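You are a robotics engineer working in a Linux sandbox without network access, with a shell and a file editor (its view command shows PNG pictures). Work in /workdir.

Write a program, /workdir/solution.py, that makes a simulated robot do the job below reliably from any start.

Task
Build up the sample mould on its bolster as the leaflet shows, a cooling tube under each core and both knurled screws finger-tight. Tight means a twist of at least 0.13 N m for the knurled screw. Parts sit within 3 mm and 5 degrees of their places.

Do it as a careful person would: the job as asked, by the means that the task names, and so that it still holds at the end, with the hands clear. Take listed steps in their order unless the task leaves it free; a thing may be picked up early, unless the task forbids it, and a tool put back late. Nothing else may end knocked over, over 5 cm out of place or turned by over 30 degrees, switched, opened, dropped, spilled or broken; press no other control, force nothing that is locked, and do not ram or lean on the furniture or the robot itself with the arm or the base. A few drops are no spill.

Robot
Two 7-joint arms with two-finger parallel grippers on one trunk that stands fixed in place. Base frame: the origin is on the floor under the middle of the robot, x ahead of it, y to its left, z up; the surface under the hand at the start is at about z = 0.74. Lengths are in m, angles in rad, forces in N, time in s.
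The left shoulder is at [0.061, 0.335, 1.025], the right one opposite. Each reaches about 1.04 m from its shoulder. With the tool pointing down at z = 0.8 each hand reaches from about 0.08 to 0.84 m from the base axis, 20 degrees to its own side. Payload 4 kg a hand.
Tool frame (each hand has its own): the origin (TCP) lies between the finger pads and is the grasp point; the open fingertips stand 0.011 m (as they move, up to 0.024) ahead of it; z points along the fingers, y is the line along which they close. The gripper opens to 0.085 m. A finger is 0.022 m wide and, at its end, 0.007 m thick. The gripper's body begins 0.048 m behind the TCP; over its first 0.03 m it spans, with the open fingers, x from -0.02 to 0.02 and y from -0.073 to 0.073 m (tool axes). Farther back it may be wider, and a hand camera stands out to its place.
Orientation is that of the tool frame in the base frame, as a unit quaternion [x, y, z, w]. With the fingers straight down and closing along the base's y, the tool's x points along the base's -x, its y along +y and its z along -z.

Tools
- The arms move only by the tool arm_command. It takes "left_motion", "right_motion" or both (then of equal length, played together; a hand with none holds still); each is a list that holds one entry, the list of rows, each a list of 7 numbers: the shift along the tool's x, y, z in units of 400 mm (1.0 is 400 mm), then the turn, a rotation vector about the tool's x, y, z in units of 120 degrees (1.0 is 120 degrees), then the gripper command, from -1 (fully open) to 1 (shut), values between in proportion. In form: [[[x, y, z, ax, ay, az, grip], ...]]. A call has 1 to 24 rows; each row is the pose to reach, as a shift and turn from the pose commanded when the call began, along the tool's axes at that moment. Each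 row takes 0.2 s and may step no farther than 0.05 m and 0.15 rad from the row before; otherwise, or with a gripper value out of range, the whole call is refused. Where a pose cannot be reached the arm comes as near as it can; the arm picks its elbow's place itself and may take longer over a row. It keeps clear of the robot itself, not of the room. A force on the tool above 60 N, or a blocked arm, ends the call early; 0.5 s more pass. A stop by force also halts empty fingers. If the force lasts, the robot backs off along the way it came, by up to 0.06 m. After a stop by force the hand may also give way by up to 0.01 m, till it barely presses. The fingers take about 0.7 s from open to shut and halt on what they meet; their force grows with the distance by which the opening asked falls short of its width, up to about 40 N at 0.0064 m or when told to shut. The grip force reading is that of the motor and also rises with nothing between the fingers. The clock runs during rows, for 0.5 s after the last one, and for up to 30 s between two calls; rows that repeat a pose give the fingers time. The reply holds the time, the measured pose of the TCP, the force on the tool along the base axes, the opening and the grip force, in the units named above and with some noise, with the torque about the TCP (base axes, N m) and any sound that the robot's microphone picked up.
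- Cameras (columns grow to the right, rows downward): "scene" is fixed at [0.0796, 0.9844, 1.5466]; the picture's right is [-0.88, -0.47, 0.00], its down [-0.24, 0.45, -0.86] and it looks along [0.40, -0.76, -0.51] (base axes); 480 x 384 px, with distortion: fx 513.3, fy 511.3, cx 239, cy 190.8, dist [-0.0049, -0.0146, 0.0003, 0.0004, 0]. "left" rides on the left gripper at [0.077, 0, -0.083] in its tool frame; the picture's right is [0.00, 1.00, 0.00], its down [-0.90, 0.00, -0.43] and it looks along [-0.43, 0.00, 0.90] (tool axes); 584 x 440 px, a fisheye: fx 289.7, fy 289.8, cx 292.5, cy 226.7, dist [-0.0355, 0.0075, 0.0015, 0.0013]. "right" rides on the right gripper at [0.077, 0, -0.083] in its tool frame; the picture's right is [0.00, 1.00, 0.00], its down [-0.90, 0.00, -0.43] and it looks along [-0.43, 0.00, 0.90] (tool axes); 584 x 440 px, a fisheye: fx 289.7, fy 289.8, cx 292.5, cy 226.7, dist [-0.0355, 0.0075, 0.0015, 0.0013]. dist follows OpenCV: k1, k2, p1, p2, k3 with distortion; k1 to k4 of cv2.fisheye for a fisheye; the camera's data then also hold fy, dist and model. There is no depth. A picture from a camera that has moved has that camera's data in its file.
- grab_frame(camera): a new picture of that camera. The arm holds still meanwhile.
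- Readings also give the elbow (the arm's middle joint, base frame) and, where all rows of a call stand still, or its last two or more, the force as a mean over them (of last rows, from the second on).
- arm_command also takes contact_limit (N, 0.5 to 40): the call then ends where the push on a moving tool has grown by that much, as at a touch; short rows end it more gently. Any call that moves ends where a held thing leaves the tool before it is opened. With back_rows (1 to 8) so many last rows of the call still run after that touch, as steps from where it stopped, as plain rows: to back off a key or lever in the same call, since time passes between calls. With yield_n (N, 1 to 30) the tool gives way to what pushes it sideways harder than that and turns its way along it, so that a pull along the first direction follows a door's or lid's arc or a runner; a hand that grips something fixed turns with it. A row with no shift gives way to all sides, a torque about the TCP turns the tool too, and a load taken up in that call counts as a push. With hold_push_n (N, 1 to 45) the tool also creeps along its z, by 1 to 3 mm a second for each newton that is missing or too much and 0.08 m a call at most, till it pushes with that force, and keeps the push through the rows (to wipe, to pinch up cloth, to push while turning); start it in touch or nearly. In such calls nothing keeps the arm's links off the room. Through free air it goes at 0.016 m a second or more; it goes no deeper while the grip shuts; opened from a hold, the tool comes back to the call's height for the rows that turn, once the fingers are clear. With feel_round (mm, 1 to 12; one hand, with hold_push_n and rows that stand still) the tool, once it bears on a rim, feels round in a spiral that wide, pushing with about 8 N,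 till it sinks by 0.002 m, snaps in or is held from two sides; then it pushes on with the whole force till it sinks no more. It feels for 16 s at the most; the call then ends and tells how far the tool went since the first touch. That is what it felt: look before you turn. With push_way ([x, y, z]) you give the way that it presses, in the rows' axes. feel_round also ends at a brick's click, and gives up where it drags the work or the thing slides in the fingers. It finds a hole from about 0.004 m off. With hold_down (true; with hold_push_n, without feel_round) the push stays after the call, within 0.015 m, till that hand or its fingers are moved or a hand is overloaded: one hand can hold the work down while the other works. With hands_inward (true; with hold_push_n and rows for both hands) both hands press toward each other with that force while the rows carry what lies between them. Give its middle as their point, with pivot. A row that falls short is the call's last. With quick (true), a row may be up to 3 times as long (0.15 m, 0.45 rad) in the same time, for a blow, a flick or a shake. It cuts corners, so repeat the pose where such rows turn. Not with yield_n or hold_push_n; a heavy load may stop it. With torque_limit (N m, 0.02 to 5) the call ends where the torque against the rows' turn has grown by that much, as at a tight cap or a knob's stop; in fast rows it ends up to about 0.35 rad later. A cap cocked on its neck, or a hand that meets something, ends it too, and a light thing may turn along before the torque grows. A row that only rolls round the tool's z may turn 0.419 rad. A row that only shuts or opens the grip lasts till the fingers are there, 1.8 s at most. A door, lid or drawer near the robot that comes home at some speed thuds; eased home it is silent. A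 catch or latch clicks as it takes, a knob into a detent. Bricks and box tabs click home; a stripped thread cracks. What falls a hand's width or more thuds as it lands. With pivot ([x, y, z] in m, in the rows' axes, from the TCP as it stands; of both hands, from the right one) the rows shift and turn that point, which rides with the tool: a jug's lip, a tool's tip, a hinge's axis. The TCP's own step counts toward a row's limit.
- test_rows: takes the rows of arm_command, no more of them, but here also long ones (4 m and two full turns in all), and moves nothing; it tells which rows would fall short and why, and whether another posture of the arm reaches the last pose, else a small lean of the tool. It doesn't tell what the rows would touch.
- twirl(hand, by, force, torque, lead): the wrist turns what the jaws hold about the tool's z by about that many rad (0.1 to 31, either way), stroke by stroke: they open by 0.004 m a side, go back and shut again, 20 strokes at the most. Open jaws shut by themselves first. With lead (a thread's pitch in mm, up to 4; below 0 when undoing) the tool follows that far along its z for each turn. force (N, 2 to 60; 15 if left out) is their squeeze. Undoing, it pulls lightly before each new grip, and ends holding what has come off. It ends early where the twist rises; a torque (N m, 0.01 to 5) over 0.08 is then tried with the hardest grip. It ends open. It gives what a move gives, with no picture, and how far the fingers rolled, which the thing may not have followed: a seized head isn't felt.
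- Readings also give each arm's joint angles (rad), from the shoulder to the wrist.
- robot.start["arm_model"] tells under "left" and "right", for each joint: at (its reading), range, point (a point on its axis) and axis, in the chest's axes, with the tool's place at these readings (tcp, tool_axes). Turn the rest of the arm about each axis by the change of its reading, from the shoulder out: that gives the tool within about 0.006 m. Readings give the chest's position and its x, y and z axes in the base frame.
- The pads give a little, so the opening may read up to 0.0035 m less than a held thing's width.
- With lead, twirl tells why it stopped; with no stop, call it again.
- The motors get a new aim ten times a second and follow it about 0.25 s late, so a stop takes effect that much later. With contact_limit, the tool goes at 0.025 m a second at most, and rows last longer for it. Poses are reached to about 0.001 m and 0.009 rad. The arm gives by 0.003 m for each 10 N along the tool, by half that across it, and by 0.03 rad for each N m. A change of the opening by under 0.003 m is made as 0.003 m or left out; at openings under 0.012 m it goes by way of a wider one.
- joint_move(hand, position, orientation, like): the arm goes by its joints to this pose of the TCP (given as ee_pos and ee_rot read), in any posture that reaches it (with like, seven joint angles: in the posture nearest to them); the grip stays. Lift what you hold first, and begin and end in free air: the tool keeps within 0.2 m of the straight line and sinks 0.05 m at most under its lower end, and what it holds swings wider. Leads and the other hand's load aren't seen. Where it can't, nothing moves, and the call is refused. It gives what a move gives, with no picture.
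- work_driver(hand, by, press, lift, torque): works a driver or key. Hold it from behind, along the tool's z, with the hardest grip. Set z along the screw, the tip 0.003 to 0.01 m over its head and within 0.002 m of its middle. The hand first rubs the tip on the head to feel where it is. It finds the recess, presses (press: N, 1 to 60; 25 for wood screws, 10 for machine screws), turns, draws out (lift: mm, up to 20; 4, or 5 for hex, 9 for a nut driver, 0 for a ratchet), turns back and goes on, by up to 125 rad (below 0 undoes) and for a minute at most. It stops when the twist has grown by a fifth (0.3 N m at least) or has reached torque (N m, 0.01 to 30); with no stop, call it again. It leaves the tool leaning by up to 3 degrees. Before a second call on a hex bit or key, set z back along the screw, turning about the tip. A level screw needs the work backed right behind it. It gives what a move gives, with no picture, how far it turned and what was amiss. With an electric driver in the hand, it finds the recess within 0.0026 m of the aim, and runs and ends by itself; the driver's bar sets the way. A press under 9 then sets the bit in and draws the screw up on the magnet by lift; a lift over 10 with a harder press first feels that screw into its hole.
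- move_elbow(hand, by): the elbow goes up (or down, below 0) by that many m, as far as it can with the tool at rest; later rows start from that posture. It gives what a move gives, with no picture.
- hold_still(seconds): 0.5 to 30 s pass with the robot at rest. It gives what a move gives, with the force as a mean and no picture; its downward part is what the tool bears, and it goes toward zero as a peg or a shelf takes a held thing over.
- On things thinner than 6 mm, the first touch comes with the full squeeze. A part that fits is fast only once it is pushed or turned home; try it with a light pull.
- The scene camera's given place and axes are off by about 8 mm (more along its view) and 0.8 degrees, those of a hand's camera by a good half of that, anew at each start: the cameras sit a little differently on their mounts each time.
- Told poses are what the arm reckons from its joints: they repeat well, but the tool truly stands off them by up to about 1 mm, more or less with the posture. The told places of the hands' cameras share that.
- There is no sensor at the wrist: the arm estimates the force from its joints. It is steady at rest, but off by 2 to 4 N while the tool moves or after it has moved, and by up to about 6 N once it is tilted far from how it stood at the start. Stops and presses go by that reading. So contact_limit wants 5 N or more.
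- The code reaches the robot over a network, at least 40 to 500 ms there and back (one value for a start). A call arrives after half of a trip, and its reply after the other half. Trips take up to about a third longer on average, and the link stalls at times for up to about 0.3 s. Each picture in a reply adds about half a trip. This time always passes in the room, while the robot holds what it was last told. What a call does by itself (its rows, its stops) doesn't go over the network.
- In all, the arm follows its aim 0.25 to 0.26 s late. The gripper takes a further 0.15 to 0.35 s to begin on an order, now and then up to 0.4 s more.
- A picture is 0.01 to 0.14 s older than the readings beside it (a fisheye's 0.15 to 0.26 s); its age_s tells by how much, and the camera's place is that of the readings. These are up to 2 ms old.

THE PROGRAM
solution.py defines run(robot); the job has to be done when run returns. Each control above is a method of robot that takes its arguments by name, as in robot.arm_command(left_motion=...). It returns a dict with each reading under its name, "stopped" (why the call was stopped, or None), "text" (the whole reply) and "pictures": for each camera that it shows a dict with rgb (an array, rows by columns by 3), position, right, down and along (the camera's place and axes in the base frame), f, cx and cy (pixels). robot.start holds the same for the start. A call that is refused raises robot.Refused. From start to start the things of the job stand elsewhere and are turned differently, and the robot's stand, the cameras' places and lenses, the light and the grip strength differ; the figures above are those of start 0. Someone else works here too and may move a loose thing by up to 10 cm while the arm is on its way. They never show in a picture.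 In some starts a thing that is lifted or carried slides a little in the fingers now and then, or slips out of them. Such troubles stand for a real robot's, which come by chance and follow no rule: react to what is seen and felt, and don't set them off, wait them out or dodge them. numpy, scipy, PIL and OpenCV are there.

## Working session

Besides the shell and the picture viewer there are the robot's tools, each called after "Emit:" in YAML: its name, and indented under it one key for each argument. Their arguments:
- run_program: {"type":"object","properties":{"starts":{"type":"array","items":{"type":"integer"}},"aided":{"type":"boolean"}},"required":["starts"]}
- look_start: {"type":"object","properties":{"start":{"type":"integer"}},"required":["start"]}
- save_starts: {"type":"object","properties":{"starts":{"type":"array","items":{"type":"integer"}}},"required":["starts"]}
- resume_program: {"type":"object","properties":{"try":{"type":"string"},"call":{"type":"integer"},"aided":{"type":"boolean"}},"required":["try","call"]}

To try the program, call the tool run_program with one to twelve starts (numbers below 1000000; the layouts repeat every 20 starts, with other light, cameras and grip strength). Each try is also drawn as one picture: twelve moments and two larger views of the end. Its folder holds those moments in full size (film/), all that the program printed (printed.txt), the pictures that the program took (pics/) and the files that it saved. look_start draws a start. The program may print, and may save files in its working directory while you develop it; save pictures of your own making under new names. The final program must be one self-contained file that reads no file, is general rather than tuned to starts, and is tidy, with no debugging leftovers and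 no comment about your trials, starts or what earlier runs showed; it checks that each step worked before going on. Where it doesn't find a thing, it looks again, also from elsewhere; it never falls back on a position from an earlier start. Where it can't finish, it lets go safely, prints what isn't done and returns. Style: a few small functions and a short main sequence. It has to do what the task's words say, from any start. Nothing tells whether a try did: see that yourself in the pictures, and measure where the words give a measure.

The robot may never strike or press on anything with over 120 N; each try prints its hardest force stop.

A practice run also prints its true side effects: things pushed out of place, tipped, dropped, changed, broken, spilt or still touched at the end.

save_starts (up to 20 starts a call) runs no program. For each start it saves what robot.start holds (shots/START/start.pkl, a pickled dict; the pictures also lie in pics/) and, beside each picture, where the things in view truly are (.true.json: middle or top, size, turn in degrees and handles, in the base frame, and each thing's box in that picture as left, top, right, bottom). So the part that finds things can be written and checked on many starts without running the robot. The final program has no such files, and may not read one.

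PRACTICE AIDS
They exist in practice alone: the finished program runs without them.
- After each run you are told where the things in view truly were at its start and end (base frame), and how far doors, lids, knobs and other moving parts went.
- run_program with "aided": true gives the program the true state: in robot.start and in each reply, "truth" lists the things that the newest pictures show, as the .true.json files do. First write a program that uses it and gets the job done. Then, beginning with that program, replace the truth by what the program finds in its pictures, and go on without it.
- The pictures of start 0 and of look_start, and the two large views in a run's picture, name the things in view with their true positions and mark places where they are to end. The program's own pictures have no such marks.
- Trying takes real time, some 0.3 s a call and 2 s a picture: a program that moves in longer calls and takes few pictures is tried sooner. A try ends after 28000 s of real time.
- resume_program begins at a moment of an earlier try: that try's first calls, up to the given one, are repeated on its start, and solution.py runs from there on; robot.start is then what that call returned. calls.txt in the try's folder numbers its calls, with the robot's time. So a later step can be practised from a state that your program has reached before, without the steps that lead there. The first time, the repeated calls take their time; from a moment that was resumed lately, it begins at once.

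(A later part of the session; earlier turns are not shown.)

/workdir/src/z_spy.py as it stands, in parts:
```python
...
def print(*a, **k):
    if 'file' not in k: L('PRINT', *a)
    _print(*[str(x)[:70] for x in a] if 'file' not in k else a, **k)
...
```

Emit:
run_program:
  starts: [10,11,12,13,14,15,16,17,18,19]
  aided: true

```text
start 10: the program ran to its end; ended at 1765 s after 693 calls; force stops 0; side effects: none; picture: runs/017_start10/film.png
truly, at the start (base frame, m): brass cooling tube middle [0.637, 0.239, 0.765], turned -80.0 degrees; mould core middle [0.639, 0.384, 0.766], turned 110.0 degrees; bronze stripper ring middle [0.329, -0.344, 0.746], turned 85.0 degrees; brass cooling tube middle [0.343, 0.141, 0.765], turned 63.0 degrees; mould core middle [0.331, 0.289, 0.766], turned 105.0 degrees; bronze stripper ring middle [0.499, -0.366, 0.746], turned 74.0 degrees; brass cooling tube middle [0.329, 0.031, 0.765], turned -74.0 degrees; mould core middle [0.644, -0.041, 0.766], turned 54.0 degrees; bronze stripper ring middle [0.64, -0.342, 0.746], turned -104.0 degrees; brass cooling tube middle [0.356, 0.107, 0.765], turned 145.0 degrees; mould core middle [0.381, 0.028, 0.766], turned 78.0 degrees; bronze stripper ring middle [0.309, -0.278, 0.746], turned -74.0 degrees; keeper bar middle [0.513, 0.28, 0.746], turned -89.0 degrees; keeper bar middle [0.515, -0.263, 0.746], turned 167.0 degrees; copper sprue puller middle [0.562, -0.198, 0.764], turned -166.0 degrees; thick guide pillar middle [0.708, -0.318, 0.784], turned -67.0 degrees
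truly, at the end (base frame, m): mould core middle [0.556, 0.026, 0.806], turned 73.0 degrees; bronze stripper ring middle [0.484, 0.025, 0.81], turned 149.0 degrees; mould core middle [0.484, 0.026, 0.806], turned 123.0 degrees; bronze stripper ring middle [0.556, -0.066, 0.81], turned 120.0 degrees; mould core middle [0.556, -0.066, 0.806], turned 52.0 degrees; bronze stripper ring middle [0.556, 0.026, 0.81], turned -60.0 degrees; mould core middle [0.484, -0.066, 0.806], turned 60.0 degrees; bronze stripper ring middle [0.484, -0.066, 0.81], turned -44.0 degrees; keeper bar middle [0.484, -0.02, 0.798], turned -90.0 degrees; keeper bar middle [0.556, -0.02, 0.798], turned -90.0 degrees; copper sprue puller middle [0.52, -0.02, 0.792], turned -151.0 degrees; thick guide pillar middle [0.568, 0.076, 0.812], turned -21.0 degrees; thin guide pillar middle [0.472, -0.116, 0.812], turned -69.0 degrees; knurled screw middle [0.556, -0.02, 0.8], turned -74.0 degrees; knurled screw middle [0.484, -0.02, 0.8], turned -107.0 degrees
calls 692 t 1764.8 cpu 181

start 11: the simulator could not run this start; take another

start 12: the simulator could not run this start; take another

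start 13: the program ran to its end; ended at 2360 s after 1253 calls; force stops 0; side effects: none; picture: runs/017_start13/film.png
truly, at the start (base frame, m): brass cooling tube middle [0.63, 0.101, 0.765], turned 97.0 degrees; mould core middle [0.338, 0.222, 0.766], turned 11.0 degrees; bronze stripper ring middle [0.317, -0.153, 0.746], turned -123.0 degrees; brass cooling tube middle [0.39, 0.169, 0.765], turned -140.0 degrees; mould core middle [0.559, 0.265, 0.766], turned -123.0 degrees; bronze stripper ring middle [0.507, -0.275, 0.746], turned 80.0 degrees; brass cooling tube middle [0.602, 0.058, 0.765], turned 8.0 degrees; mould core middle [0.486, 0.463, 0.766], turned 143.0 degrees; bronze stripper ring middle [0.46, -0.352, 0.746], turned 75.0 degrees; brass cooling tube middle [0.511, 0.312, 0.765], turned -162.0 degrees; mould core middle [0.332, 0.308, 0.766], turned 74.0 degrees; bronze stripper ring middle [0.326, -0.294, 0.746], turned -85.0 degrees; keeper bar middle [0.725, 0.325, 0.746], turned 24.0 degrees; keeper bar middle [0.585, -0.224, 0.746], turned -88.0 degrees; copper sprue puller middle [0.433, -0.011, 0.764], turned -107.0 degrees; thick guide pillar middle [0.333, -0.352, 0.784], turned -38.0 degrees
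truly, at the end (base frame, m): mould core middle [0.484, 0.076, 0.806], turned 23.0 degrees; bronze stripper ring middle [0.317, -0.153, 0.746], turned -123.0 degrees; mould core middle [0.556, -0.016, 0.806], turned -153.0 degrees; bronze stripper ring middle [0.507, -0.275, 0.746], turned 80.0 degrees; mould core middle [0.556, 0.077, 0.806], turned 101.0 degrees; bronze stripper ring middle [0.46, -0.352, 0.746], turned 75.0 degrees; mould core middle [0.484, -0.016, 0.806], turned 71.0 degrees; bronze stripper ring middle [0.326, -0.294, 0.746], turned -85.0 degrees; keeper bar middle [0.556, 0.031, 0.798], turned -90.0 degrees; keeper bar middle [0.484, 0.03, 0.798], turned -90.0 degrees; copper sprue puller middle [0.52, 0.03, 0.792], turned -137.0 degrees; thick guide pillar middle [0.333, -0.352, 0.784], turned -38.0 degrees; thin guide pillar middle [0.646, -0.142, 0.784], turned 65.0 degrees; knurled screw middle [0.484, 0.03, 0.806], turned 117.0 degrees; knurled screw middle [0.556, 0.03, 0.801], turned 5.0 degrees
Setback: the fingers met something on their way down
Setback: a knurled screw did not get tight
Setback: a knurled screw did not get tight
Setback: a knurled screw did not get tight
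Setback: a knurled screw did not get tight
Setback: a knurled screw did not get tight
Setback: a knurled screw did not get tight
Setback: a knurled screw did not get tight
Setback: a knurled screw did not get tight
Setback: a knurled screw did not get tight
Setback: a knurled screw did not get tight
Not done: gave up on the knurled screw
calls 1253 t 2359.6 cpu 267

start 14: the program did not end by itself; ended at 705 s after 395 calls; force stops 0; side effects: none; picture: runs/017_start14/film.png
truly, at the start (base frame, m): brass cooling tube middle [0.39, 0.287, 0.765], turned -27.0 degrees; mould core middle [0.464, 0.392, 0.766], turned 10.0 degrees; bronze stripper ring middle [0.611, -0.198, 0.746], turned 135.0 degrees; brass cooling tube middle [0.393, 0.348, 0.765], turned 149.0 degrees; mould core middle [0.297, 0.18, 0.766], turned -17.0 degrees; bronze stripper ring middle [0.31, -0.492, 0.746], turned 141.0 degrees; brass cooling tube middle [0.283, 0.368, 0.765], turned -111.0 degrees; mould core middle [0.409, 0.21, 0.766], turned 102.0 degrees; bronze stripper ring middle [0.426, -0.401, 0.746], turned -159.0 degrees; brass cooling tube middle [0.454, 0.343, 0.765], turned -121.0 degrees; mould core middle [0.676, 0.354, 0.766], turned 32.0 degrees; bronze stripper ring middle [0.543, -0.319, 0.746], turned -94.0 degrees; keeper bar middle [0.524, 0.268, 0.746], turned 2.0 degrees; keeper bar middle [0.329, -0.048, 0.746], turned -66.0 degrees; copper sprue puller middle [0.53, -0.149, 0.764], turned 157.0 degrees; thick guide pillar middle [0.68, -0.32, 0.784], turned -174.0 degrees
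truly, at the end (base frame, m): brass cooling tube middle [0.506, -0.016, 0.793], turned -88.0 degrees; mould core middle [0.485, 0.333, 0.755], turned 18.0 degrees; bronze stripper ring middle [0.611, -0.198, 0.746], turned 135.0 degrees; brass cooling tube middle [0.506, 0.076, 0.793], turned 120.0 degrees; mould core middle [0.297, 0.18, 0.766], turned -17.0 degrees; bronze stripper ring middle [0.31, -0.492, 0.746], turned 141.0 degrees; brass cooling tube middle [0.434, -0.016, 0.793], turned -141.0 degrees; mould core middle [0.409, 0.21, 0.766], turned 102.0 degrees; bronze stripper ring middle [0.426, -0.401, 0.746], turned -159.0 degrees; brass cooling tube middle [0.434, 0.076, 0.793], turned -151.0 degrees; mould core middle [0.676, 0.354, 0.766], turned 32.0 degrees; bronze stripper ring middle [0.543, -0.319, 0.746], turned -94.0 degrees; keeper bar middle [0.524, 0.268, 0.746], turned 2.0 degrees; keeper bar middle [0.329, -0.048, 0.746], turned -66.0 degrees; copper sprue puller middle [0.47, 0.03, 0.792], turned -172.0 degrees; thick guide pillar middle [0.68, -0.32, 0.784], turned -174.0 degrees
Setback: the cooling tube is not in the fingers
Setback: the core is not in the fingers

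start 15: the program ran to its end; ended at 1640 s after 694 calls; force stops 0; side effects: none; picture: runs/017_start15/film.png
truly, at the start (base frame, m): brass cooling tube middle [0.505, 0.136, 0.765], turned -128.0 degrees; mould core middle [0.446, -0.071, 0.766], turned 134.0 degrees; bronze stripper ring middle [0.692, -0.31, 0.746], turned 138.0 degrees; brass cooling tube middle [0.584, 0.312, 0.765], turned -69.0 degrees; mould core middle [0.406, 0.009, 0.766], turned -36.0 degrees; bronze stripper ring middle [0.53, -0.343, 0.746], turned -17.0 degrees; brass cooling tube middle [0.693, 0.348, 0.765], turned -6.0 degrees; mould core middle [0.536, 0.293, 0.766], turned 131.0 degrees; bronze stripper ring middle [0.681, -0.149, 0.746], turned -141.0 degrees; brass cooling tube middle [0.612, 0.168, 0.765], turned 145.0 degrees; mould core middle [0.441, 0.107, 0.766], turned -111.0 degrees; bronze stripper ring middle [0.456, -0.555, 0.746], turned -96.0 degrees; keeper bar middle [0.576, 0.22, 0.746], turned -2.0 degrees; keeper bar middle [0.566, -0.24, 0.746], turned 3.0 degrees; copper sprue puller middle [0.386, -0.324, 0.764], turned 143.0 degrees; thick guide pillar middle [0.627, -0.305, 0.784], turned -30.0 degrees
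truly, at the end (base frame, m): mould core middle [0.534, -0.066, 0.806], turned 135.0 degrees; bronze stripper ring middle [0.607, -0.066, 0.81], turned -179.0 degrees; mould core middle [0.606, -0.066, 0.806], turned -45.0 degrees; bronze stripper ring middle [0.534, 0.026, 0.81], turned 29.0 degrees; mould core middle [0.606, 0.026, 0.806], turned 103.0 degrees; bronze stripper ring middle [0.535, -0.066, 0.81], turned -95.0 degrees; mould core middle [0.534, 0.026, 0.806], turned -110.0 degrees; bronze stripper ring middle [0.606, 0.026, 0.81], turned -20.0 degrees; keeper bar middle [0.534, -0.02, 0.798], turned -90.0 degrees; keeper bar middle [0.607, -0.02, 0.798], turned 90.0 degrees; copper sprue puller middle [0.57, -0.02, 0.792], turned 173.0 degrees; thick guide pillar middle [0.618, 0.076, 0.812], turned 15.0 degrees; thin guide pillar middle [0.522, -0.116, 0.812], turned 175.0 degrees; knurled screw middle [0.606, -0.02, 0.8], turned -82.0 degrees; knurled screw middle [0.534, -0.02, 0.8], turned -84.0 degrees
calls 694 t 1639.5 cpu 171

start 16: the program ran to its end; ended at 3231 s after 1554 calls; force stops 0; side effects: none; picture: runs/017_start16/film.png
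truly, at the start (base frame, m): brass cooling tube middle [0.549, 0.244, 0.765], turned 125.0 degrees; mould core middle [0.576, 0.166, 0.766], turned -16.0 degrees; bronze stripper ring middle [0.585, -0.33, 0.746], turned 104.0 degrees; brass cooling tube middle [0.446, 0.23, 0.746], turned -76.0 degrees; mould core middle [0.477, 0.195, 0.766], turned -52.0 degrees; bronze stripper ring middle [0.28, -0.23, 0.746], turned 26.0 degrees; brass cooling tube middle [0.662, 0.287, 0.765], turned 114.0 degrees; mould core middle [0.281, 0.269, 0.766], turned 79.0 degrees; bronze stripper ring middle [0.482, -0.302, 0.746], turned -85.0 degrees; brass cooling tube middle [0.617, 0.236, 0.765], turned -103.0 degrees; mould core middle [0.288, 0.175, 0.766], turned -11.0 degrees; bronze stripper ring middle [0.468, -0.393, 0.746], turned 164.0 degrees; keeper bar middle [0.329, 0.045, 0.746], turned -82.0 degrees; keeper bar middle [0.493, -0.221, 0.746], turned 3.0 degrees; copper sprue puller middle [0.304, -0.156, 0.764], turned 174.0 degrees; thick guide pillar middle [0.474, -0.465, 0.784], turned 153.0 degrees
truly, at the end (base frame, m): mould core middle [0.506, -0.066, 0.806], turned -11.0 degrees; bronze stripper ring middle [0.585, -0.33, 0.746], turned 104.0 degrees; mould core middle [0.506, 0.027, 0.806], turned -70.0 degrees; bronze stripper ring middle [0.28, -0.23, 0.746], turned 26.0 degrees; mould core middle [0.434, 0.026, 0.806], turned 95.0 degrees; bronze stripper ring middle [0.482, -0.302, 0.746], turned -85.0 degrees; mould core middle [0.434, -0.066, 0.806], turned -71.0 degrees; bronze stripper ring middle [0.468, -0.393, 0.746], turned 164.0 degrees; keeper bar middle [0.433, -0.02, 0.798], turned 90.0 degrees; keeper bar middle [0.506,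 -0.019, 0.798], turned 90.0 degrees; copper sprue puller middle [0.47, -0.02, 0.792], turned -171.0 degrees; thick guide pillar middle [0.474, -0.465, 0.784], turned 153.0 degrees; thin guide pillar middle [0.43, -0.32, 0.784], turned 165.0 degrees; knurled screw middle [0.59, -0.487, 0.75], turned -85.0 degrees; knurled screw middle [0.506, -0.02, 0.806], turned -80.0 degrees
Setback: the core is not in the fingers
Setback: row 1 steps farther than a row can; nothing moved
Setback: row 1 steps farther than a row can; nothing moved
Setback: row 1 steps farther than a row can; nothing moved
Setback: row 1 steps farther than a row can; nothing moved
Setback: row 1 steps farther than a row can; nothing moved
Setback: row 1 steps farther than a row can; nothing moved
Setback: row 1 steps farther than a row can; nothing moved
Setback: row 1 steps farther than a row can; nothing moved
Setback: row 1 steps farther than a row can; nothing moved
Setback: row 1 steps farther than a row can; nothing moved
Not done: gave up on the knurled screw
calls 1543 t 3231.3 cpu 364

start 17: the simulator could not run this start; take another

start 18: the simulator could not run this start; take another

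start 19: the program ran to its end; ended at 1636 s after 675 calls; force stops 0; side effects: none; picture: runs/017_start19/film.png
truly, at the start (base frame, m): brass cooling tube middle [0.688, 0.345, 0.765], turned 57.0 degrees; mould core middle [0.532, 0.53, 0.766], turned 14.0 degrees; bronze stripper ring middle [0.435, -0.068, 0.746], turned 4.0 degrees; brass cooling tube middle [0.637, 0.467, 0.765], turned 138.0 degrees; mould core middle [0.441, 0.086, 0.766], turned -142.0 degrees; bronze stripper ring middle [0.702, -0.204, 0.746], turned 6.0 degrees; brass cooling tube middle [0.389, 0.203, 0.765], turned 7.0 degrees; mould core middle [0.512, 0.332, 0.766], turned -122.0 degrees; bronze stripper ring middle [0.704, -0.141, 0.746], turned -88.0 degrees; brass cooling tube middle [0.385, 0.371, 0.765], turned -57.0 degrees; mould core middle [0.579, 0.411, 0.766], turned -83.0 degrees; bronze stripper ring middle [0.639, -0.37, 0.746], turned 34.0 degrees; keeper bar middle [0.626, 0.273, 0.746], turned 3.0 degrees; keeper bar middle [0.556, -0.162, 0.746], turned 3.0 degrees; copper sprue puller middle [0.423, -0.12, 0.764], turned 101.0 degrees; thick guide pillar middle [0.384, -0.265, 0.784], turned -12.0 degrees
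truly, at the end (base frame, m): mould core middle [0.534, 0.076, 0.806], turned -46.0 degrees; bronze stripper ring middle [0.607, 0.076, 0.81], turned -11.0 degrees; mould core middle [0.534, -0.016, 0.806], turned -142.0 degrees; bronze stripper ring middle [0.534, 0.076, 0.81], turned 31.0 degrees; mould core middle [0.606, 0.076, 0.806], turned -152.0 degrees; bronze stripper ring middle [0.534, -0.016, 0.81], turned -43.0 degrees; mould core middle [0.606, -0.016, 0.806], turned -130.0 degrees; bronze stripper ring middle [0.606, -0.015, 0.81], turned 81.0 degrees; keeper bar middle [0.606, 0.03, 0.798], turned -90.0 degrees; keeper bar middle [0.534, 0.03, 0.798], turned 90.0 degrees; copper sprue puller middle [0.57, 0.03, 0.792], turned 115.0 degrees; thick guide pillar middle [0.618, 0.126, 0.812], turned 33.0 degrees; thin guide pillar middle [0.522, -0.066, 0.812], turned 125.0 degrees; knurled screw middle [0.534, 0.03, 0.8], turned -107.0 degrees; knurled screw middle [0.606, 0.03, 0.8], turned -94.0 degrees
calls 675 t 1635.6 cpu 151
```

```bash
cd /workdir; ls runs/017_start1{1,2,4,7,8} 2>&1 | head -40; tail -5 runs/017_start14/log.txt | cut -c1-200; cat runs/017_start14/printed.txt | tail; tail -3 runs/017_start14/calls.txt | cut -c1-200; free -m; df -h /workdir /tmp | cat; du -sh runs; dmesg 2>/dev/null | tail -5
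```

```text
runs/017_start11:
log.txt
pics
printed.txt
solution.py

runs/017_start12:
log.txt
pics
printed.txt
solution.py

runs/017_start14:
calls.txt
film
film.png
log.txt
pics
printed.txt
solution.py

runs/017_start17:
log.txt
pics
printed.txt
solution.py

runs/017_start18:
log.txt
pics
printed.txt
solution.py
[321 597s]         heard: thud
[321 597s]     width 0.0195
[321 597s] PRINT Setback: the core is not in the fingers
[333 613s] peaks []
[389 684s] peaks [[482.0, 342.0, 760.0]]
Setback: the cooling tube is not in the fingers
Setback: the core is not in the fingers
393 703.1 s joint_move
394 704.3 s hold_still
395 704.6 s grab_frame
               total        used        free      shared  buff/cache   available
Mem:            3984         373        3436          13         409        3611
Swap:              0           0           0
Filesystem      Size  Used Avail Use% Mounted on
/dev/vda        252G  6.0G   76G   8% /
/dev/vda        252G  6.0G   76G   8% /
4.5G	runs
```

```bash
cd /workdir && grep -n -A40 "PICK screw" runs/017_start13/log.txt | cut -c1-210 | head -75; echo; grep -A16 "PICK screw" runs/017_start16/log.txt | cut -c1-230 | head -50
```

```text
67:[493 904s] PICK screw right cost 0.45 at [463.4, -157.0, 769.0] tilt 52 head 99.0 -> [555.4, 11.9, 832.9] 38 -90.0 w 20.0
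68-[496 916s]     arm_command r {'contact_limit': 8} [462.5, -156.8, 769.8] F [-1.9, -0.1, 0.7] w 0.03 | 
69-[502 935s]     arm_command r {'contact_limit': 6} [555.4, 13.0, 844.6] F [-0.9, -0.1, 1.6] w 0.0201 | stopped in row 9 (right hand): the force on the tool changed by as much as was asked; the 
70-[503 944s]     arm_command r {'hold_push_n': 12, 'feel_round': 4} [556.0, 9.1, 830.9] F [-0.6, 1.6, 2.4] w 0.0198 | stopped in row 1 (right hand): it sank and bears again, or is held from two sides; the com
71-[503 944s]         the right tool went since the first touch: [0.0007, -0.0041, -0.014]
72-[504 945s]     arm_command r {'contact_limit': 6} [556.0, 9.1, 830.9] F [-1.1, 1.5, 4.3] w 0.0198 | 
73-[517 970s] sits True screw [0.2, -0.7, 0.1] [0.7, 0.71] err [-0.6, 0.8, 0.0] tilt 0
74-[526 982s] inspect screw shift [1.9, -1.2, -0.8] lean 73 [0.5, 0.51] err [-0.3, 0.0, 0.2] tilt 73
75:[526 982s] PICK screw left cost 0.59 at [393.9, 80.3, 766.2] tilt 2 head -31.0 -> [638.1, 282.4, 766.2] 2 -162.0 w 20.0
76-[529 993s]     arm_command l {'contact_limit': 8} [394.8, 79.6, 766.2] F [-0.1, 0.1, 2.7] w 0.0296 | 
77-[535 1009s]     arm_command l {'contact_limit': 6} [638.8, 281.5, 766.2] F [0.7, 0.5, 3.3] w 0.0201 | stopped in row 12 (left hand): the force on the tool changed by as much as was asked; the 
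78-[547 1029s] inspect screw shift [0.2, 1.5, 0.0] lean 73 [0.54, 0.54] err [-0.4, -0.6, 0.2] tilt 73
79:[547 1029s] PICK screw left cost 0.21 at [617.8, 278.8, 769.5] tilt 41 head 14.0 -> [480.1, 43.3, 833.5] 32 105.0 w 20.0
80-[550 1042s]     arm_command l {'contact_limit': 8} [618.0, 278.8, 769.2] F [0.9, 0.3, 2.5] w 0.03 | 
81-[556 1057s]     arm_command l {'contact_limit': 6} [480.5, 43.0, 834.9] F [0.8, -0.2, 2.3] w 0.0198 | stopped in row 12 (left hand): the force on the tool changed by as much as was asked; the 
82-[568 1079s] sits True screw [0.5, -0.3, 0.9] [0.72, 0.73] err [-0.6, 0.9, 0.0] tilt 0
83-[571 1086s]     arm_command l {'contact_limit': 8} [555.2, 29.7, 838.8] F [0.9, -0.3, 3.2] w 0.0281 | 
84-[572 1149s]     twirl l {'by': 31, 'force': 15, 'torque': 0.25, 'lead': 1.5} [556.2, 30.0, 837.7] F [0.3, 1.2, 0.5] w 0.0293 | 
85-[572 1149s]         fingers rolled: 15.882
86-[573 1200s]     twirl l {'by': 31, 'force': 15, 'torque': 0.25, 'lead': 1.5} [555.8, 28.9, 839.7] F [-0.2, 1.0, 2.0] w 0.0 | the grip shut on nothing
87-[573 1200s]         fingers rolled: 6.51
88-[574 1202s]     twirl l {'by': 31, 'force': 15, 'torque': 0.25, 'lead': 1.5} [555.8, 28.7, 839.7] F [-0.2, 1.0, 1.9] w 0.0 | the jaws are shut, and hold nothing
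89-[574 1202s]         fingers rolled: 0.0
90-[575 1204s]     twirl l {'by': 31, 'force': 15, 'torque': 0.25, 'lead': 1.5} [555.8, 28.7, 839.7] F [-0.2, 1.0, 2.0] w 0.0 | the jaws are shut, and hold nothing
91-[575 1204s]         fingers rolled: 0.0
92-[586 1221s] sits True screw [0.3, -0.4, 1.0] [0.72, 0.73] err [-0.6, 0.8, -1.0] tilt 0
93-[586 1221s] PRINT Setback: a knurled screw did not get tight
94-[645 1306s]     arm_command l {'contact_limit': 8} [555.4, 29.9, 838.9] F [0.8, 0.5, 2.8] w 0.0285 | 
95-[646 1309s]     twirl l {'by': 31, 'force': 15, 'torque': 0.25, 'lead': 1.5} [555.9, 30.0, 839.8] F [-0.3, 0.4, 2.2] w 0.0 | the jaws are shut, and hold nothing
96-[646 1309s]         fingers rolled: 0.0
97-[647 1311s]     twirl l {'by': 31, 'force': 15, 'torque': 0.25, 'lead': 1.5} [555.9, 30.0, 839.8] F [-0.2, 0.5, 2.2] w 0.0 | the jaws are shut, and hold nothing
98-[647 1311s]         fingers rolled: 0.0
99-[648 1313s]     twirl l {'by': 31, 'force': 15, 'torque': 0.25, 'lead': 1.5} [555.9, 30.0, 839.8] F [0.0, 0.5, 2.1] w 0.0 | the jaws are shut, and hold nothing
100-[648 1313s]         fingers rolled: 0.0
101-[649 1316s]     twirl l {'by': 31, 'force': 15, 'torque': 0.25, 'lead': 1.5} [555.9, 30.0, 839.8] F [0.0, 0.5, 2.1] w 0.0 | the jaws are shut, and hold nothing
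102-[649 1316s]         fingers rolled: 0.0
103-[660 1330s] sits True screw [0.4, -0.3, 0.6] [0.72, 0.73] err [-0.6, 0.8, -1.0] tilt 0
104-[660 1330s] PRINT Setback: a knurled screw did not get tight
105-[719 1413s]     arm_command l {'contact_limit': 8} [556.8, 30.7, 838.3] F [0.8, 0.6, 2.9] w 0.0281 | 
106-[720 1416s]     twirl l {'by': 31, 'force': 15, 'torque': 0.25, 'lead': 1.5} [556.6, 30.3, 839.7] F [1.0, 0.6, 2.3] w 0.0 | the jaws are shut, and hold nothing
107-[720 1416s]         fingers rolled: 0.0
108-[721 1418s]     twirl l {'by': 31, 'force': 15, 'torque': 0.25, 'lead': 1.5} [556.6, 30.3, 839.7] F [0.7, 0.6, 1.8] w 0.0 | the jaws are shut, and hold nothing
109-[721 1418s]         fingers rolled: 0.0
110-[722 1420s]     twirl l {'by': 31, 'force': 15, 'torque': 0.25, 'lead': 1.5} [556.6, 30.3, 839.7] F [0.7, 0.5, 1.8] w 0.0 | the jaws are shut, and hold nothing
111-[722 1420s]         fingers rolled: 0.0
112-[723 1422s]     twirl l {'by': 31, 'force': 15, 'torque': 0.25, 'lead': 1.5} [556.6, 30.3, 839.7] F [0.8, 0.5, 1.7] w 0.0 | the jaws are shut, and hold nothing
113-[723 1422s]         fingers rolled: 0.0
114-[734 1436s] sits True screw [0.4, -0.7, 0.4] [0.72, 0.72] err [-0.6, 0.8, -1.0] tilt 0
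115-[734 1436s] PRINT Setback: a knurled screw did not get tight
116-[793 1521s]     arm_command l {'contact_limit': 8} [555.8, 30.2, 838.3] F [-0.5, 0.3, 3.6] w 0.0281 | 
117-[794 1524s]     twirl l {'by': 31, 'force': 15, 'torque': 0.25, 'lead': 1.5} [556.1, 29.8, 839.6] F [-0.2, 0.9, 2.9] w 0.0 | the grip shut on nothing
118-[794 1524s]         fingers rolled: 0.0
119-[795 1526s]     twirl l {'by': 31, 'force': 15, 'torque': 0.25, 'lead': 1.5} [556.1, 29.8, 839.6] F [-0.2, 0.8, 2.9] w 0.0 | the jaws are shut, and hold nothing

[490 1077s] PICK screw right cost 0.48 at [315.6, -84.2, 766.9] tilt 58 head -61.0 -> [507.5, -35.5, 833.5] 32 -90.0 w 20.0
[493 1089s]     arm_command r {'contact_limit': 8} [316.0, -84.7, 766.8] F [-0.4, 1.7, 0.7] w 0.0304 | 
[499 1102s]     arm_command r {'contact_limit': 6} [507.8, -35.8, 845.0] F [1.9, -2.8, 2.4] w 0.0196 | stopped in row 7 (right hand): the force on the tool changed by as much as was asked; the 
[500 1105s]     arm_command r {'hold_push_n': 12, 'feel_round': 4} [507.0, -36.5, 833.7] F [0.2, -3.5, 3.0] w 0.0196 | stopped in row 1 (right hand): it sank and bears again, or is held from two sides; the com
[500 1105s]         the right tool went since the first touch: [-0.0009, -0.0005, -0.0111]
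[501 1106s]     arm_command r {'contact_limit': 6} [507.0, -36.5, 833.7] F [0.3, -3.2, 3.2] w 0.0196 | stopped in row 2 (right hand): the force on the tool changed by as much as was asked; the 
[513 1123s] sits True screw [0.0, 0.2, 0.5] [0.71, 0.71] 
[522 1132s] inspect screw shift [-0.2, 0.0, 0.0] lean 90 [0.55, 0.56] 
[522 1132s] PICK screw right cost 0.41 at [659.9, -389.4, 765.8] tilt 0 head 123.0 -> [591.5, -486.7, 765.8] 0 6.0 w 20.0
[525 1148s]     arm_command r {'contact_limit': 8} [659.8, -389.3, 765.8] F [1.1, 0.9, 1.3] w 0.0304 | 
[531 1164s]     arm_command r {'contact_limit': 6} [591.2, -487.4, 765.8] F [0.8, -0.1, 1.9] w 0.0196 | stopped in row 12 (right hand): the force on the tool changed by as much as was asked; the
[543 1177s] inspect screw shift [0.7, -2.1, 0.0] lean 90 [0.56, 0.56] 
[543 1177s] PICK screw right cost 0.64 at [568.2, -491.7, 769.7] tilt 36 head 7.0 -> [416.5, -13.7, 830.2] 54 165.0 w 20.0
[546 1191s]     arm_command r {'contact_limit': 8} [568.5, -491.7, 769.3] F [-0.2, -3.3, 2.5] w 0.0299 | 
[550 1206s]         right hand out of reach, approached as far as the arm can: row 20 (row 20: joint 7 at its end (1 is at the shoulder); short by 0.007 m and 0.035 rad)
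[550 1206s] REFUSED arm_command row 1 steps farther than a row can; nothing moved {} [[-1.346, 0.047, 0.168, 1.719, -0.009, 1.377, 0.017], [0.616, 0.665, -0.653, 2.246, -1.522, -1.227, 3.065]]
[550 1206s]     carried [-27.3, -71.4, 36.5] [-22.9, 66.6, 482.1] joints [0.6, 0.7, -0.7, 2.2, -1.5, -1.2, 3.1] [1.3, 0.7, -0.0, 2.0, 1.3, 1.0, 0.5]
[555 1223s]     arm_command r {'contact_limit': 6} [568.1, -491.4, 769.3] F [-1.0, -2.6, 5.8] w 0.02 | 
[558 1228s] PRINT Setback: row 1 steps farther than a row can; nothing moved
[568 1250s] peaks []
[623 1320s] peaks [[584.0, -484.0, 756.0]]
[636 1350s] stray bench ['screw'] -> [] screw at [592.0, -485.0, 750.0] lean 90 0.53  cpu 5
[645 1364s] inspect screw shift [-0.1, -0.1, 0.0] lean 90 [0.57, 0.57] 
[645 1364s] PICK screw right cost 0.77 at [567.7, -488.0, 769.7] tilt 36 head 7.0 -> [416.5, -13.7, 830.2] 54 165.0 w 20.0
[648 1378s]     arm_command r {'contact_limit': 8} [567.1, -488.4, 769.2] F [-1.1, -1.5, 1.2] w 0.0304 | 
[652 1395s]         right hand out of reach, approached as far as the arm can: row 20 (row 20: joint 7 at its end (1 is at the shoulder); short by 0.008 m and 0.052 rad)
[652 1395s] REFUSED arm_command row 1 steps farther than a row can; nothing moved {} [[-1.361, 0.049, 0.147, 1.716, -0.003, 1.379, 0.009], [0.597, 0.675, -0.675, 2.248, -1.515, -1.243, 3.053]]
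[652 1395s]     carried [-26.8, -72.3, 37.4] [-22.7, 66.6, 491.2] joints [0.6, 0.7, -0.7, 2.2, -1.5, -1.2, 3.1] [1.3, 0.7, -0.0, 2.0, 1.3, 1.0, 0.5]
[657 1412s]     arm_command r {'contact_limit': 6} [568.8, -486.8, 769.1] F [-1.2, -0.9, 6.4] w 0.02 | 
[660 1418s] PRINT Setback: row 1 steps farther than a row can; nothing moved
[670 1438s] peaks []
[725 1508s] peaks [[584.0, -484.0, 756.0]]
[738 1537s] stray bench ['screw'] -> [] screw at [593.0, -485.0, 750.0] lean 90 0.53  cpu 7
[747 1553s] inspect screw shift [0.0, 0.6, 0.0] lean 90 [0.57, 0.57] 
[747 1553s] PICK screw right cost 0.75 at [569.4, -487.0, 769.7] tilt 36 head 6.0 -> [416.5, -13.7, 830.2] 54 165.0 w 20.0
[750 1567s]     arm_command r {'contact_limit': 8} [569.0, -486.4, 769.6] F [-1.7, -2.0, 2.0] w 0.0304 | 
[754 1583s]         right hand out of reach, approached as far as the arm can: row 21 (row 21: joint 7 at its end (1 is at the shoulder); short by 0.01 m and 0.07 rad)
[754 1583s] REFUSED arm_command row 1 steps farther than a row can; nothing moved {} [[-1.293, 0.047, 0.22, 1.719, -0.007, 1.377, 0.017], [0.944, 0.579, -0.225, 2.25, -1.564, -0.979, 3.068]]
[754 1583s]     carried [-24.6, -64.9, 33.2] [-33.7, 55.5, 455.2] joints [0.9, 0.6, -0.2, 2.2, -1.6, -1.0, 3.1] [1.3, 0.7, -0.0, 2.0, 1.3, 1.0, 0.5]
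[759 1600s]     arm_command r {'contact_limit': 6} [568.7, -487.2, 769.7] F [-0.5, -1.5, 2.9] w 0.0196 | stopped in row 12 (right hand): the force on the tool changed by as much as was asked; the
[762 1605s] PRINT Setback: row 1 steps farther than a row can; nothing moved
[772 1627s] peaks []
[827 1697s] peaks [[584.0, -484.0, 756.0]]
[840 1727s] stray bench ['screw'] -> [] screw at [593.0, -483.0, 750.0] lean 90 0.53  cpu 113
[849 1736s] inspect screw shift [-0.1, 0.0, 0.0] lean 90 [0.56, 0.56] 
[849 1736s] PICK screw right cost 1.49 at [569.3, -484.9, 769.7] tilt 36 head 5.0 -> [416.5, -13.7, 830.2] 54 165.0 w 20.0
[852 1751s]     arm_command r {'contact_limit': 8} [569.9, -485.4, 769.7] F [0.0, -2.4, 1.2] w 0.0299 | 
[856 1767s]         right hand out of reach, approached as far as the arm can: row 21 (row 21: joint 7 at its end (1 is at the shoulder); short by 0.01 m and 0.087 rad)
[856 1767s] REFUSED arm_command row 1 steps farther than a row can; nothing moved {} [[-1.37, 0.045, 0.143, 1.719, -0.007, 1.374, 0.017], [0.867, 0.588, -0.326, 2.248, -1.552, -1.035, 3.063]]
[856 1767s]     carried [-26.6, -63.7, 31.8] [-39.8, 56.1, 465.3] joints [0.9, 0.6, -0.3, 2.2, -1.6, -1.0, 3.1] [1.3, 0.7, -0.0, 2.0, 1.3, 1.0, 0.5]
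```

```bash
cd /workdir && for s in 11 12 17 18; do echo == $s; tail -3 runs/017_start$s/log.txt | cut -c1-180; cat runs/017_start$s/printed.txt | tail -3; ls -l --time-style=full-iso runs/017_start$s/log.txt runs/017_start$s/solution.py | cut -c30-; ls runs/017_start$s/pics | wc -l; done; for s in 10 13 14 15 16 19; do ls -l --time-style=full-iso runs/017_start$s/log.txt runs/017_start$s/solution.py | cut -c30-; done; grep -h twirl runs/017_start1{0,5,9}/log.txt | cut -c1-220;  grep -h -E "rolled|sits.*screw" runs/017_start1{0,5,9}/log.txt | cut -c1-120; tail -30 runs/017_start14/log.txt | cut -c1-150 | grep -v contact_limit
```

```text
== 11
[596 1532s] PICK ring right cost 0.41 at [463.1, -20.4, 764.1] tilt 0 head 45.0 -> [584.6, -23.9, 828.1] 0 45.0 w 40.0
[599 1542s]     arm_command r {'contact_limit': 8} [462.6, -20.2, 764.5] F [-0.7, 2.5, 0.6] w 0.0501 | 
[604 1555s]     arm_command r {'contact_limit': 6} [584.7, -24.5, 828.8] F [0.0, 0.2, 0.7] w 0.04 | stopped in row 20 (right hand): the force on the tool changed by as much as was 
9 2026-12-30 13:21:52.989797886 +0000 runs/017_start11/log.txt
0 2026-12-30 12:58:31.694686336 +0000 runs/017_start11/solution.py
262
== 12
[566 1183s]         fingers rolled: 15.359
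[567 1245s]     twirl l {'by': 31, 'force': 15, 'torque': 0.25, 'lead': 1.5} [705.7, 30.2, 832.3] F [1.2, -1.1, -1.7] w 0.0296 | the twist at the wrist rose to the torque asked for
[567 1245s]         fingers rolled: 9.652
Setback: the core is not in the fingers
2 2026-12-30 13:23:51.233207558 +0000 runs/017_start12/log.txt
0 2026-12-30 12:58:30.968118865 +0000 runs/017_start12/solution.py
272
== 17
[568 1531s]     arm_command r {'hold_push_n': 12, 'feel_round': 4} [648.9, 29.0, 828.0] F [-1.9, -1.9, 8.3] w 0.0389 | 
[568 1531s]         the right tool went since the first touch: [-0.0039, -0.002, -0.0021]
[569 1535s]     arm_command r {'contact_limit': 6} [648.9, 29.0, 828.0] F [-1.9, -1.9, 8.4] w 0.0389 | 
0 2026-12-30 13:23:25.825208699 +0000 runs/017_start17/log.txt
0 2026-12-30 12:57:53.084882454 +0000 runs/017_start17/solution.py
250
== 18
[789 1583s] PRINT Setback: no knurled screw is found where it can be gripped
[845 1671s] PRINT Setback: no knurled screw is found where it can be gripped
[901 1761s] survey cpu 162 missing [] lying [('screw', [601.0, -205.0, 750.0])] bolster [520.0, -71.0, 0.0]
Setback: no knurled screw is found where it can be gripped
Setback: no knurled screw is found where it can be gripped
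Setback: no knurled screw is found where it can be gripped
8 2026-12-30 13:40:41.785162175 +0000 runs/017_start18/log.txt
0 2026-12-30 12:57:53.208942362 +0000 runs/017_start18/solution.py
478
3 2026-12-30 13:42:39.273156899 +0000 runs/017_start10/log.txt
0 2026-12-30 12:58:14.455896809 +0000 runs/017_start10/solution.py
7 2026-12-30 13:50:10.161136650 +0000 runs/017_start13/log.txt
0 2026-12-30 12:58:12.468480943 +0000 runs/017_start13/solution.py
2 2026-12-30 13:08:32.317248825 +0000 runs/017_start14/log.txt
0 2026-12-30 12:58:13.460464962 +0000 runs/017_start14/solution.py
2 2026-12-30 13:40:47.521161917 +0000 runs/017_start15/log.txt
0 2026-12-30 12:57:52.687805035 +0000 runs/017_start15/solution.py
1 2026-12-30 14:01:00.249107455 +0000 runs/017_start16/log.txt
0 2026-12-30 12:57:52.645445111 +0000 runs/017_start16/solution.py
5 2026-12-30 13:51:22.997133379 +0000 runs/017_start19/log.txt
0 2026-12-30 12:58:14.493276571 +0000 runs/017_start19/solution.py
[507 1170s]     twirl r {'by': 31, 'force': 15, 'torque': 0.25, 'lead': 1.5} [556.7, -20.0, 837.3] F [0.5, -0.3, 0.1] w 0.0292 | 
[508 1232s]     twirl r {'by': 31, 'force': 15, 'torque': 0.25, 'lead': 1.5} [556.6, -20.0, 836.6] F [-0.5, -1.5, 0.1] w 0.0296 | the twist at the wrist rose to the torque asked for
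[523 1320s]     twirl r {'by': 31, 'force': 15, 'torque': 0.25, 'lead': 1.5} [485.5, -19.6, 837.7] F [-0.5, -0.1, -0.9] w 0.0292 | 
[524 1386s]     twirl r {'by': 31, 'force': 15, 'torque': 0.25, 'lead': 1.5} [486.3, -19.2, 841.8] F [-0.2, 0.1, -0.4] w 0.03 | the twist at the wrist rose to the torque asked for
[504 1073s]     twirl r {'by': 31, 'force': 15, 'torque': 0.25, 'lead': 1.5} [606.8, -20.5, 837.1] F [-0.9, 0.4, -1.2] w 0.0292 | 
[505 1134s]     twirl r {'by': 31, 'force': 15, 'torque': 0.25, 'lead': 1.5} [606.6, -20.4, 835.8] F [1.0, -0.1, -0.6] w 0.0296 | the twist at the wrist rose to the torque asked for
[520 1215s]     twirl r {'by': 31, 'force': 15, 'torque': 0.25, 'lead': 1.5} [535.1, -20.1, 837.0] F [-2.1, 0.0, -1.3] w 0.0292 | 
[521 1285s]     twirl r {'by': 31, 'force': 15, 'torque': 0.25, 'lead': 1.5} [535.1, -19.7, 837.5] F [-0.9, 0.1, -0.1] w 0.0296 | the twist at the wrist rose to the torque asked for
[474 948s]     twirl l {'by': 31, 'force': 15, 'torque': 0.25, 'lead': 1.5} [606.0, 30.4, 835.4] F [0.4, -1.0, 0.7] w 0.0292 | 
[475 1009s]     twirl l {'by': 31, 'force': 15, 'torque': 0.25, 'lead': 1.5} [605.7, 30.3, 833.9] F [-0.8, -1.8, 0.8] w 0.0295 | the twist at the wrist rose to the torque asked for
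[490 1117s]     twirl l {'by': 31, 'force': 15, 'torque': 0.25, 'lead': 1.5} [533.9, 30.1, 836.5] F [-1.0, -2.2, 0.4] w 0.0292 | 
[491 1180s]     twirl l {'by': 31, 'force': 15, 'torque': 0.25, 'lead': 1.5} [533.7, 29.6, 835.6] F [-0.6, -0.4, 1.1] w 0.0292 | 
[492 1197s]     twirl l {'by': 31, 'force': 15, 'torque': 0.25, 'lead': 1.5} [533.0, 29.8, 834.7] F [0.7, -1.0, 0.2] w 0.0292 | the twist at the wrist rose to the torque asked for
[452 985s] sits True screw [-0.0, -0.1, -0.4] [0.73, 0.74] 
[503 1099s] sits True screw [0.1, 0.3, 0.4] [0.74, 0.75] 
[507 1170s]         fingers rolled: 15.882
[508 1232s]         fingers rolled: 8.884
[519 1250s] sits True screw [0.1, -0.1, -0.0] [0.76, 0.77] 
[523 1320s]         fingers rolled: 16.057
[524 1386s]         fingers rolled: 8.744
[535 1405s] sits True screw [0.0, 0.3, 0.4] [0.77, 0.77] 
[449 898s] sits True screw [0.3, 0.1, 0.6] [0.75, 0.76] 
[500 1005s] sits True screw [0.2, 0.2, 1.0] [0.75, 0.75] 
[504 1073s]         fingers rolled: 15.708
[505 1134s]         fingers rolled: 9.652
[516 1147s] sits True screw [0.3, -0.1, 0.4] [0.76, 0.77] 
[520 1215s]         fingers rolled: 15.882
[521 1285s]         fingers rolled: 11.345
[532 1301s] sits True screw [0.1, 0.1, 1.3] [0.77, 0.77] 
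[438 804s] sits True screw [0.2, 0.0, 0.2] [0.74, 0.75] 
[470 878s] sits True screw [0.3, 0.1, 1.5] [0.75, 0.75] 
[474 948s]         fingers rolled: 15.708
[475 1009s]         fingers rolled: 9.442
[486 1047s] sits True screw [0.0, 0.1, 0.7] [0.77, 0.78] 
[490 1117s]         fingers rolled: 15.882
[491 1180s]         fingers rolled: 10.402
[492 1197s]         fingers rolled: 0.768
[503 1218s] sits True screw [0.4, 0.0, 1.0] [0.76, 0.77] 
[207 383s] PICK tube left cost 0.04 at [628.2, 444.3, 793.5] tilt 0 head 15.0 -> [505.2, -15.4, 821.5] 0 -45.0 w 10.0
[217 407s]     arm_command l {'hold_push_n': 12, 'feel_round': 4} [506.0, -15.6, 822.1] F [2.8, 0.4, 2.1] w 0.0099 | stopped in row 1 (left hand): it 
[217 407s]         the left tool went since the first touch: [-0.0004, 0.0003, -0.0108]
[230 424s] sits True tube [0.2, 0.2, 1.0] [0.81, 0.81] err [-0.8, 0.6, 0.0] tilt 0
[236 432s] inspect tube shift [0.1, 0.4, 0.0] lean 0 [0.8, 0.8] err [-0.1, 0.7, 0.0] tilt 0
[236 432s] PICK tube left cost 0.04 at [453.9, 343.7, 793.5] tilt 0 head 0.0 -> [433.2, 76.5, 821.5] 0 -30.0 w 10.0
[256 466s] sits True tube [-0.1, 0.3, -1.3] [0.78, 0.79] err [-0.8, 0.5, 0.0] tilt 0
[262 478s] inspect tube shift [-0.1, 0.0, 0.0] lean 0 [0.79, 0.79] err [-0.3, 0.3, 0.0] tilt 0
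[262 478s] PICK tube left cost 0.09 at [287.6, 369.6, 795.2] tilt 12 head 15.0 -> [438.2, -16.8, 823.2] 12 -15.0 w 10.0
[282 518s] sits True tube [0.8, -0.3, -2.2] [0.75, 0.76] err [-0.8, 0.5, 0.0] tilt 0
[289 534s] inspect puller shift [0.1, -0.5, 0.0] lean 0 [0.76, 0.76] err [-1.3, 1.0, 0.0] tilt 0
[289 534s] PICK puller right cost 0.05 at [528.7, -148.0, 793.4] tilt 0 head 15.0 -> [469.2, 30.5, 821.4] 0 45.0 w 18.0
[310 579s] sits True puller [0.1, 0.2, 1.0] [0.77, 0.77] err [-0.8, 0.5, 0.0] tilt 0
[316 586s] inspect core shift [-0.0, 0.3, 0.0] lean 0 [0.67, 0.67] err [-0.2, 0.7, -0.5] tilt 0
[316 586s] PICK core left cost 0.07 at [463.8, 392.7, 787.0] tilt 0 head 15.0 -> [505.2, 76.6, 827.0] 0 -30.0 w 25.5
[321 597s]         heard: thud
[321 597s]     width 0.0195
[321 597s] PRINT Setback: the core is not in the fingers
[333 613s] peaks []
[389 684s] peaks [[482.0, 342.0, 760.0]]
```

```bash
cd /workdir && tail -16 runs/017_start17/log.txt | cut -c1-200; grep -l test_rows runs/*/calls.txt runs/*/printed.txt 2>/dev/null | head; grep -h "sits" runs/017_*/log.txt | awk '{print $4,$5}' | sort | uniq -c; grep -h "sits" runs/017_*/log.txt | python -c "
import sys,re,collections,numpy as np
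D=collections.defaultdict(list)
for l in sys.stdin:
    m=re.search(r'sits \w+ (\w+) \[(.*?)\] \[(.*?)\]',l); o=eval(m[2]); D[m[1]].append([np.hypot(*o[:2]),o[2],*eval(m[3])[-2:]])
for k,v in D.items(): v=np.array(v); print(k,len(v),'xy max',v[:,0].max().round(1),'z',v[:,1].min(),v[:,1].max(),'edge',v[:,2].min(),'rival-score max',(v[:,3]-v[:,2]).max().round(2))
"; grep -h "PRINT" runs/017_start1{1,2,4,7,8}/log.txt | cut -c1-100
```

```text
[514 1381s]         fingers rolled: 10.402
[515 1393s]     twirl l {'by': 31, 'force': 15, 'torque': 0.25, 'lead': 1.5} [584.2, 79.9, 833.8] F [1.7, -1.2, -0.3] w 0.0297 | the twist at the wrist rose to the torque asked for
[515 1393s]         fingers rolled: 0.017
[526 1413s] sits True screw [0.4, 0.2, 1.1] [0.74, 0.74] 
[532 1425s] inspect ring shift [0.6, -0.4, 0.0] lean 0 [0.81, 0.81] err [1.2, -1.0, 0.0] tilt 0
[532 1425s] PICK ring left cost 0.39 at [465.2, -8.0, 764.1] tilt 0 head -45.0 -> [656.7, 126.0, 828.1] 0 -45.0 w 40.0
[535 1437s]     arm_command l {'contact_limit': 8} [466.2, -7.6, 764.0] F [1.1, -0.5, 1.0] w 0.0502 | 
[540 1451s]     arm_command l {'contact_limit': 6} [657.4, 125.3, 828.8] F [1.4, -0.5, 1.7] w 0.0396 | stopped in row 20 (left hand): the force on the tool changed by as much as was asked; the 
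[552 1470s] sits True ring [0.5, -0.3, 0.8] [0.76, 0.76] err [0.7, -0.0, 0.0] tilt 0
[559 1488s] inspect ring shift [0.0, 0.5, 0.0] lean 0 [0.84, 0.84] err [0.7, 0.1, 0.0] tilt 0
[559 1488s] PICK ring right cost 0.42 at [600.0, -302.9, 765.9] tilt 12 head 0.0 -> [653.4, 30.7, 829.9] 12 45.0 w 40.0
[562 1499s]     arm_command r {'contact_limit': 8} [599.5, -303.1, 765.4] F [0.4, -1.1, 0.8] w 0.0505 | 
[567 1513s]     arm_command r {'contact_limit': 6} [652.7, 31.2, 845.1] F [-1.8, 0.4, -0.6] w 0.0399 | stopped in row 13 (right hand): the force on the tool changed by as much as was asked; the
[568 1531s]     arm_command r {'hold_push_n': 12, 'feel_round': 4} [648.9, 29.0, 828.0] F [-1.9, -1.9, 8.3] w 0.0389 | 
[568 1531s]         the right tool went since the first touch: [-0.0039, -0.002, -0.0021]
[569 1535s]     arm_command r {'contact_limit': 6} [648.9, 29.0, 828.0] F [-1.9, -1.9, 8.4] w 0.0389 | 
runs/004_start0/calls.txt
     36 True core
     18 True keeper
     10 True puller
     15 True ring
     36 True screw
      3 True thick
      3 True thin
     40 True tube
tube 40 xy max 1.5 z -4.6 1.1 edge 0.72 rival-score max 0.02
puller 10 xy max 0.9 z -0.3 1.0 edge 0.75 rival-score max 0.01
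core 36 xy max 1.0 z -1.0 2.2 edge 0.39 rival-score max 0.03
keeper 18 xy max 1.5 z -1.9 -0.4 edge 0.66 rival-score max 0.02
screw 36 xy max 0.8 z -0.4 1.6 edge 0.7 rival-score max 0.01
ring 15 xy max 1.1 z -0.8 0.8 edge 0.75 rival-score max 0.02
thick 3 xy max 0.5 z -0.1 1.0 edge 0.52 rival-score max 0.0
thin 3 xy max 0.6 z 0.3 1.0 edge 0.54 rival-score max 0.0
[281 524s] PRINT Setback: the core is not in the fingers
[154 276s] PRINT Setback: the cooling tube is not in the fingers
[321 597s] PRINT Setback: the core is not in the fingers
[436 964s] PRINT Setback: the knurled screw is not in the fingers
[510 1145s] PRINT Setback: no knurled screw is found where it can be gripped
[565 1222s] PRINT Setback: no knurled screw is found where it can be gripped
[621 1309s] PRINT Setback: no knurled screw is found where it can be gripped
[677 1398s] PRINT Setback: no knurled screw is found where it can be gripped
[733 1493s] PRINT Setback: no knurled screw is found where it can be gripped
[789 1583s] PRINT Setback: no knurled screw is found where it can be gripped
[845 1671s] PRINT Setback: no knurled screw is found where it can be gripped
```

```bash
cd /workdir && grep -n -i -B1 -A6 "test_rows" runs/004_start0/solution.py | head -40; grep -i -h -E "row|reach" runs/004_start0/printed.txt runs/004_start0/*.txt | cut -c1-300 | sort -u | head -12; grep -n "" runs/017_start16/calls.txt | sed -n 545,552p
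```

```text
60-    for h in (L,R): h.move(R=Rz(.6)@DOWN)
61:    print(robot.test_rows(left_motion=[[[0,0,0,0,0,0,-1],[-1,0,0,0,0,0,-1],[-2,0,0,0,0,0,-1],[0,0,0,0,0,1,-1]]]))
62-    def park(h):
63-        s=1 if h is L else -1
64-        travel(h,[.42,.42*s,1.0],D(90))
65-    def job(h,tag,P,zg,yaw,w0,T,yaw2,zhigh,zlow,side=False,off=(0,0),wrel=None):
66-        h.grip=1-2*w0/.085
67-        travel(h,[*P,zg+.06],yaw); snap(h,tag+'_pre')
3 4.2 s test_rows
STOP stopped in row 4 (left hand): the held thing left the tool; the commanded pose is now the measured one
STOP stopped in row 6 (left hand): the held thing left the tool; the commanded pose is now the measured one
core in [ 584.7 -162.4  850.8] f [-1.5  1.2  1. ] w 0.0251 39.6 stopped in row 13 (left hand): the force on the tool changed by as much as was asked; the commanded pose now lies on the row's line, as far along as the tool got [ 0.9  1.4  1.6  0.2 -1.5  1.8  0.9]
core in [584.6 -72.9 842. ] f [-1.7 -0.1  3. ] w 0.0 31.0 stopped in row 15 (left hand): the force on the tool changed by as much as was asked; the commanded pose now lies on the row's line, as far along as the tool got [ 1.   1.2  1.1  0.9 -1.   1.5  1.3]
core in [657.2 -75.1 841.9] f [-0.7  0.1  1.3] w 0.0 31.8 stopped in row 15 (left hand): the force on the tool changed by as much as was asked; the commanded pose now lies on the row's line, as far along as the tool got [ 0.7  1.3  0.8  0.2 -0.8  1.7  1.1]
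puller in [ 620.2 -119.7  822.1] f [ 0.3 -2.2  2.6] w 0.0179 39.7 stopped in row 11 (right hand): the force on the tool changed by as much as was asked; the commanded pose now lies on the row's line, as far along as the tool got [ 0.5  0.9  0.4  1.2 -0.3  1.1 -1.7]
tube in [ 583.8 -163.5  834. ] f [-1.1  0.3  2.7] w 0.0099 40.0 stopped in row 8 (left hand): the force on the tool changed by as much as was asked; the commanded pose now lies on the row's line, as far along as the tool got [ 0.8  1.3  0.4  0.3 -0.4  1.6  0.9]
tube in [584.3 -72.8 821.9] f [ 0.3 -1.9  2.7] w 0.0099 40.1 stopped in row 9 (left hand): the force on the tool changed by as much as was asked; the commanded pose now lies on the row's line, as far along as the tool got [ 0.8  1.1  0.4  0.9 -0.4  1.3  1.1]
{'stopped': None, 'text': 'left hand would fall short: row 2, 3, 4 (row 2: joint 4, 6 at its end (1 is at the shoulder); short by 0.083 m and 0.0 rad; another posture of the arm reaches the last pose)', 'left hand would fall short': 'row 2, 3, 4 (row 2: joint 4, 6 at its end (1 is at the shoulder); 
545:545 1185.5 s joint_move
546:546 1190.9 s arm_command
547:547 1192.2 s arm_command
548:548 1194.0 s arm_command
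549:549 1201.3 s arm_command
550:550 1206.3 s arm_command
551:551 1207.3 s arm_command
552:552 1213.1 s arm_command
```

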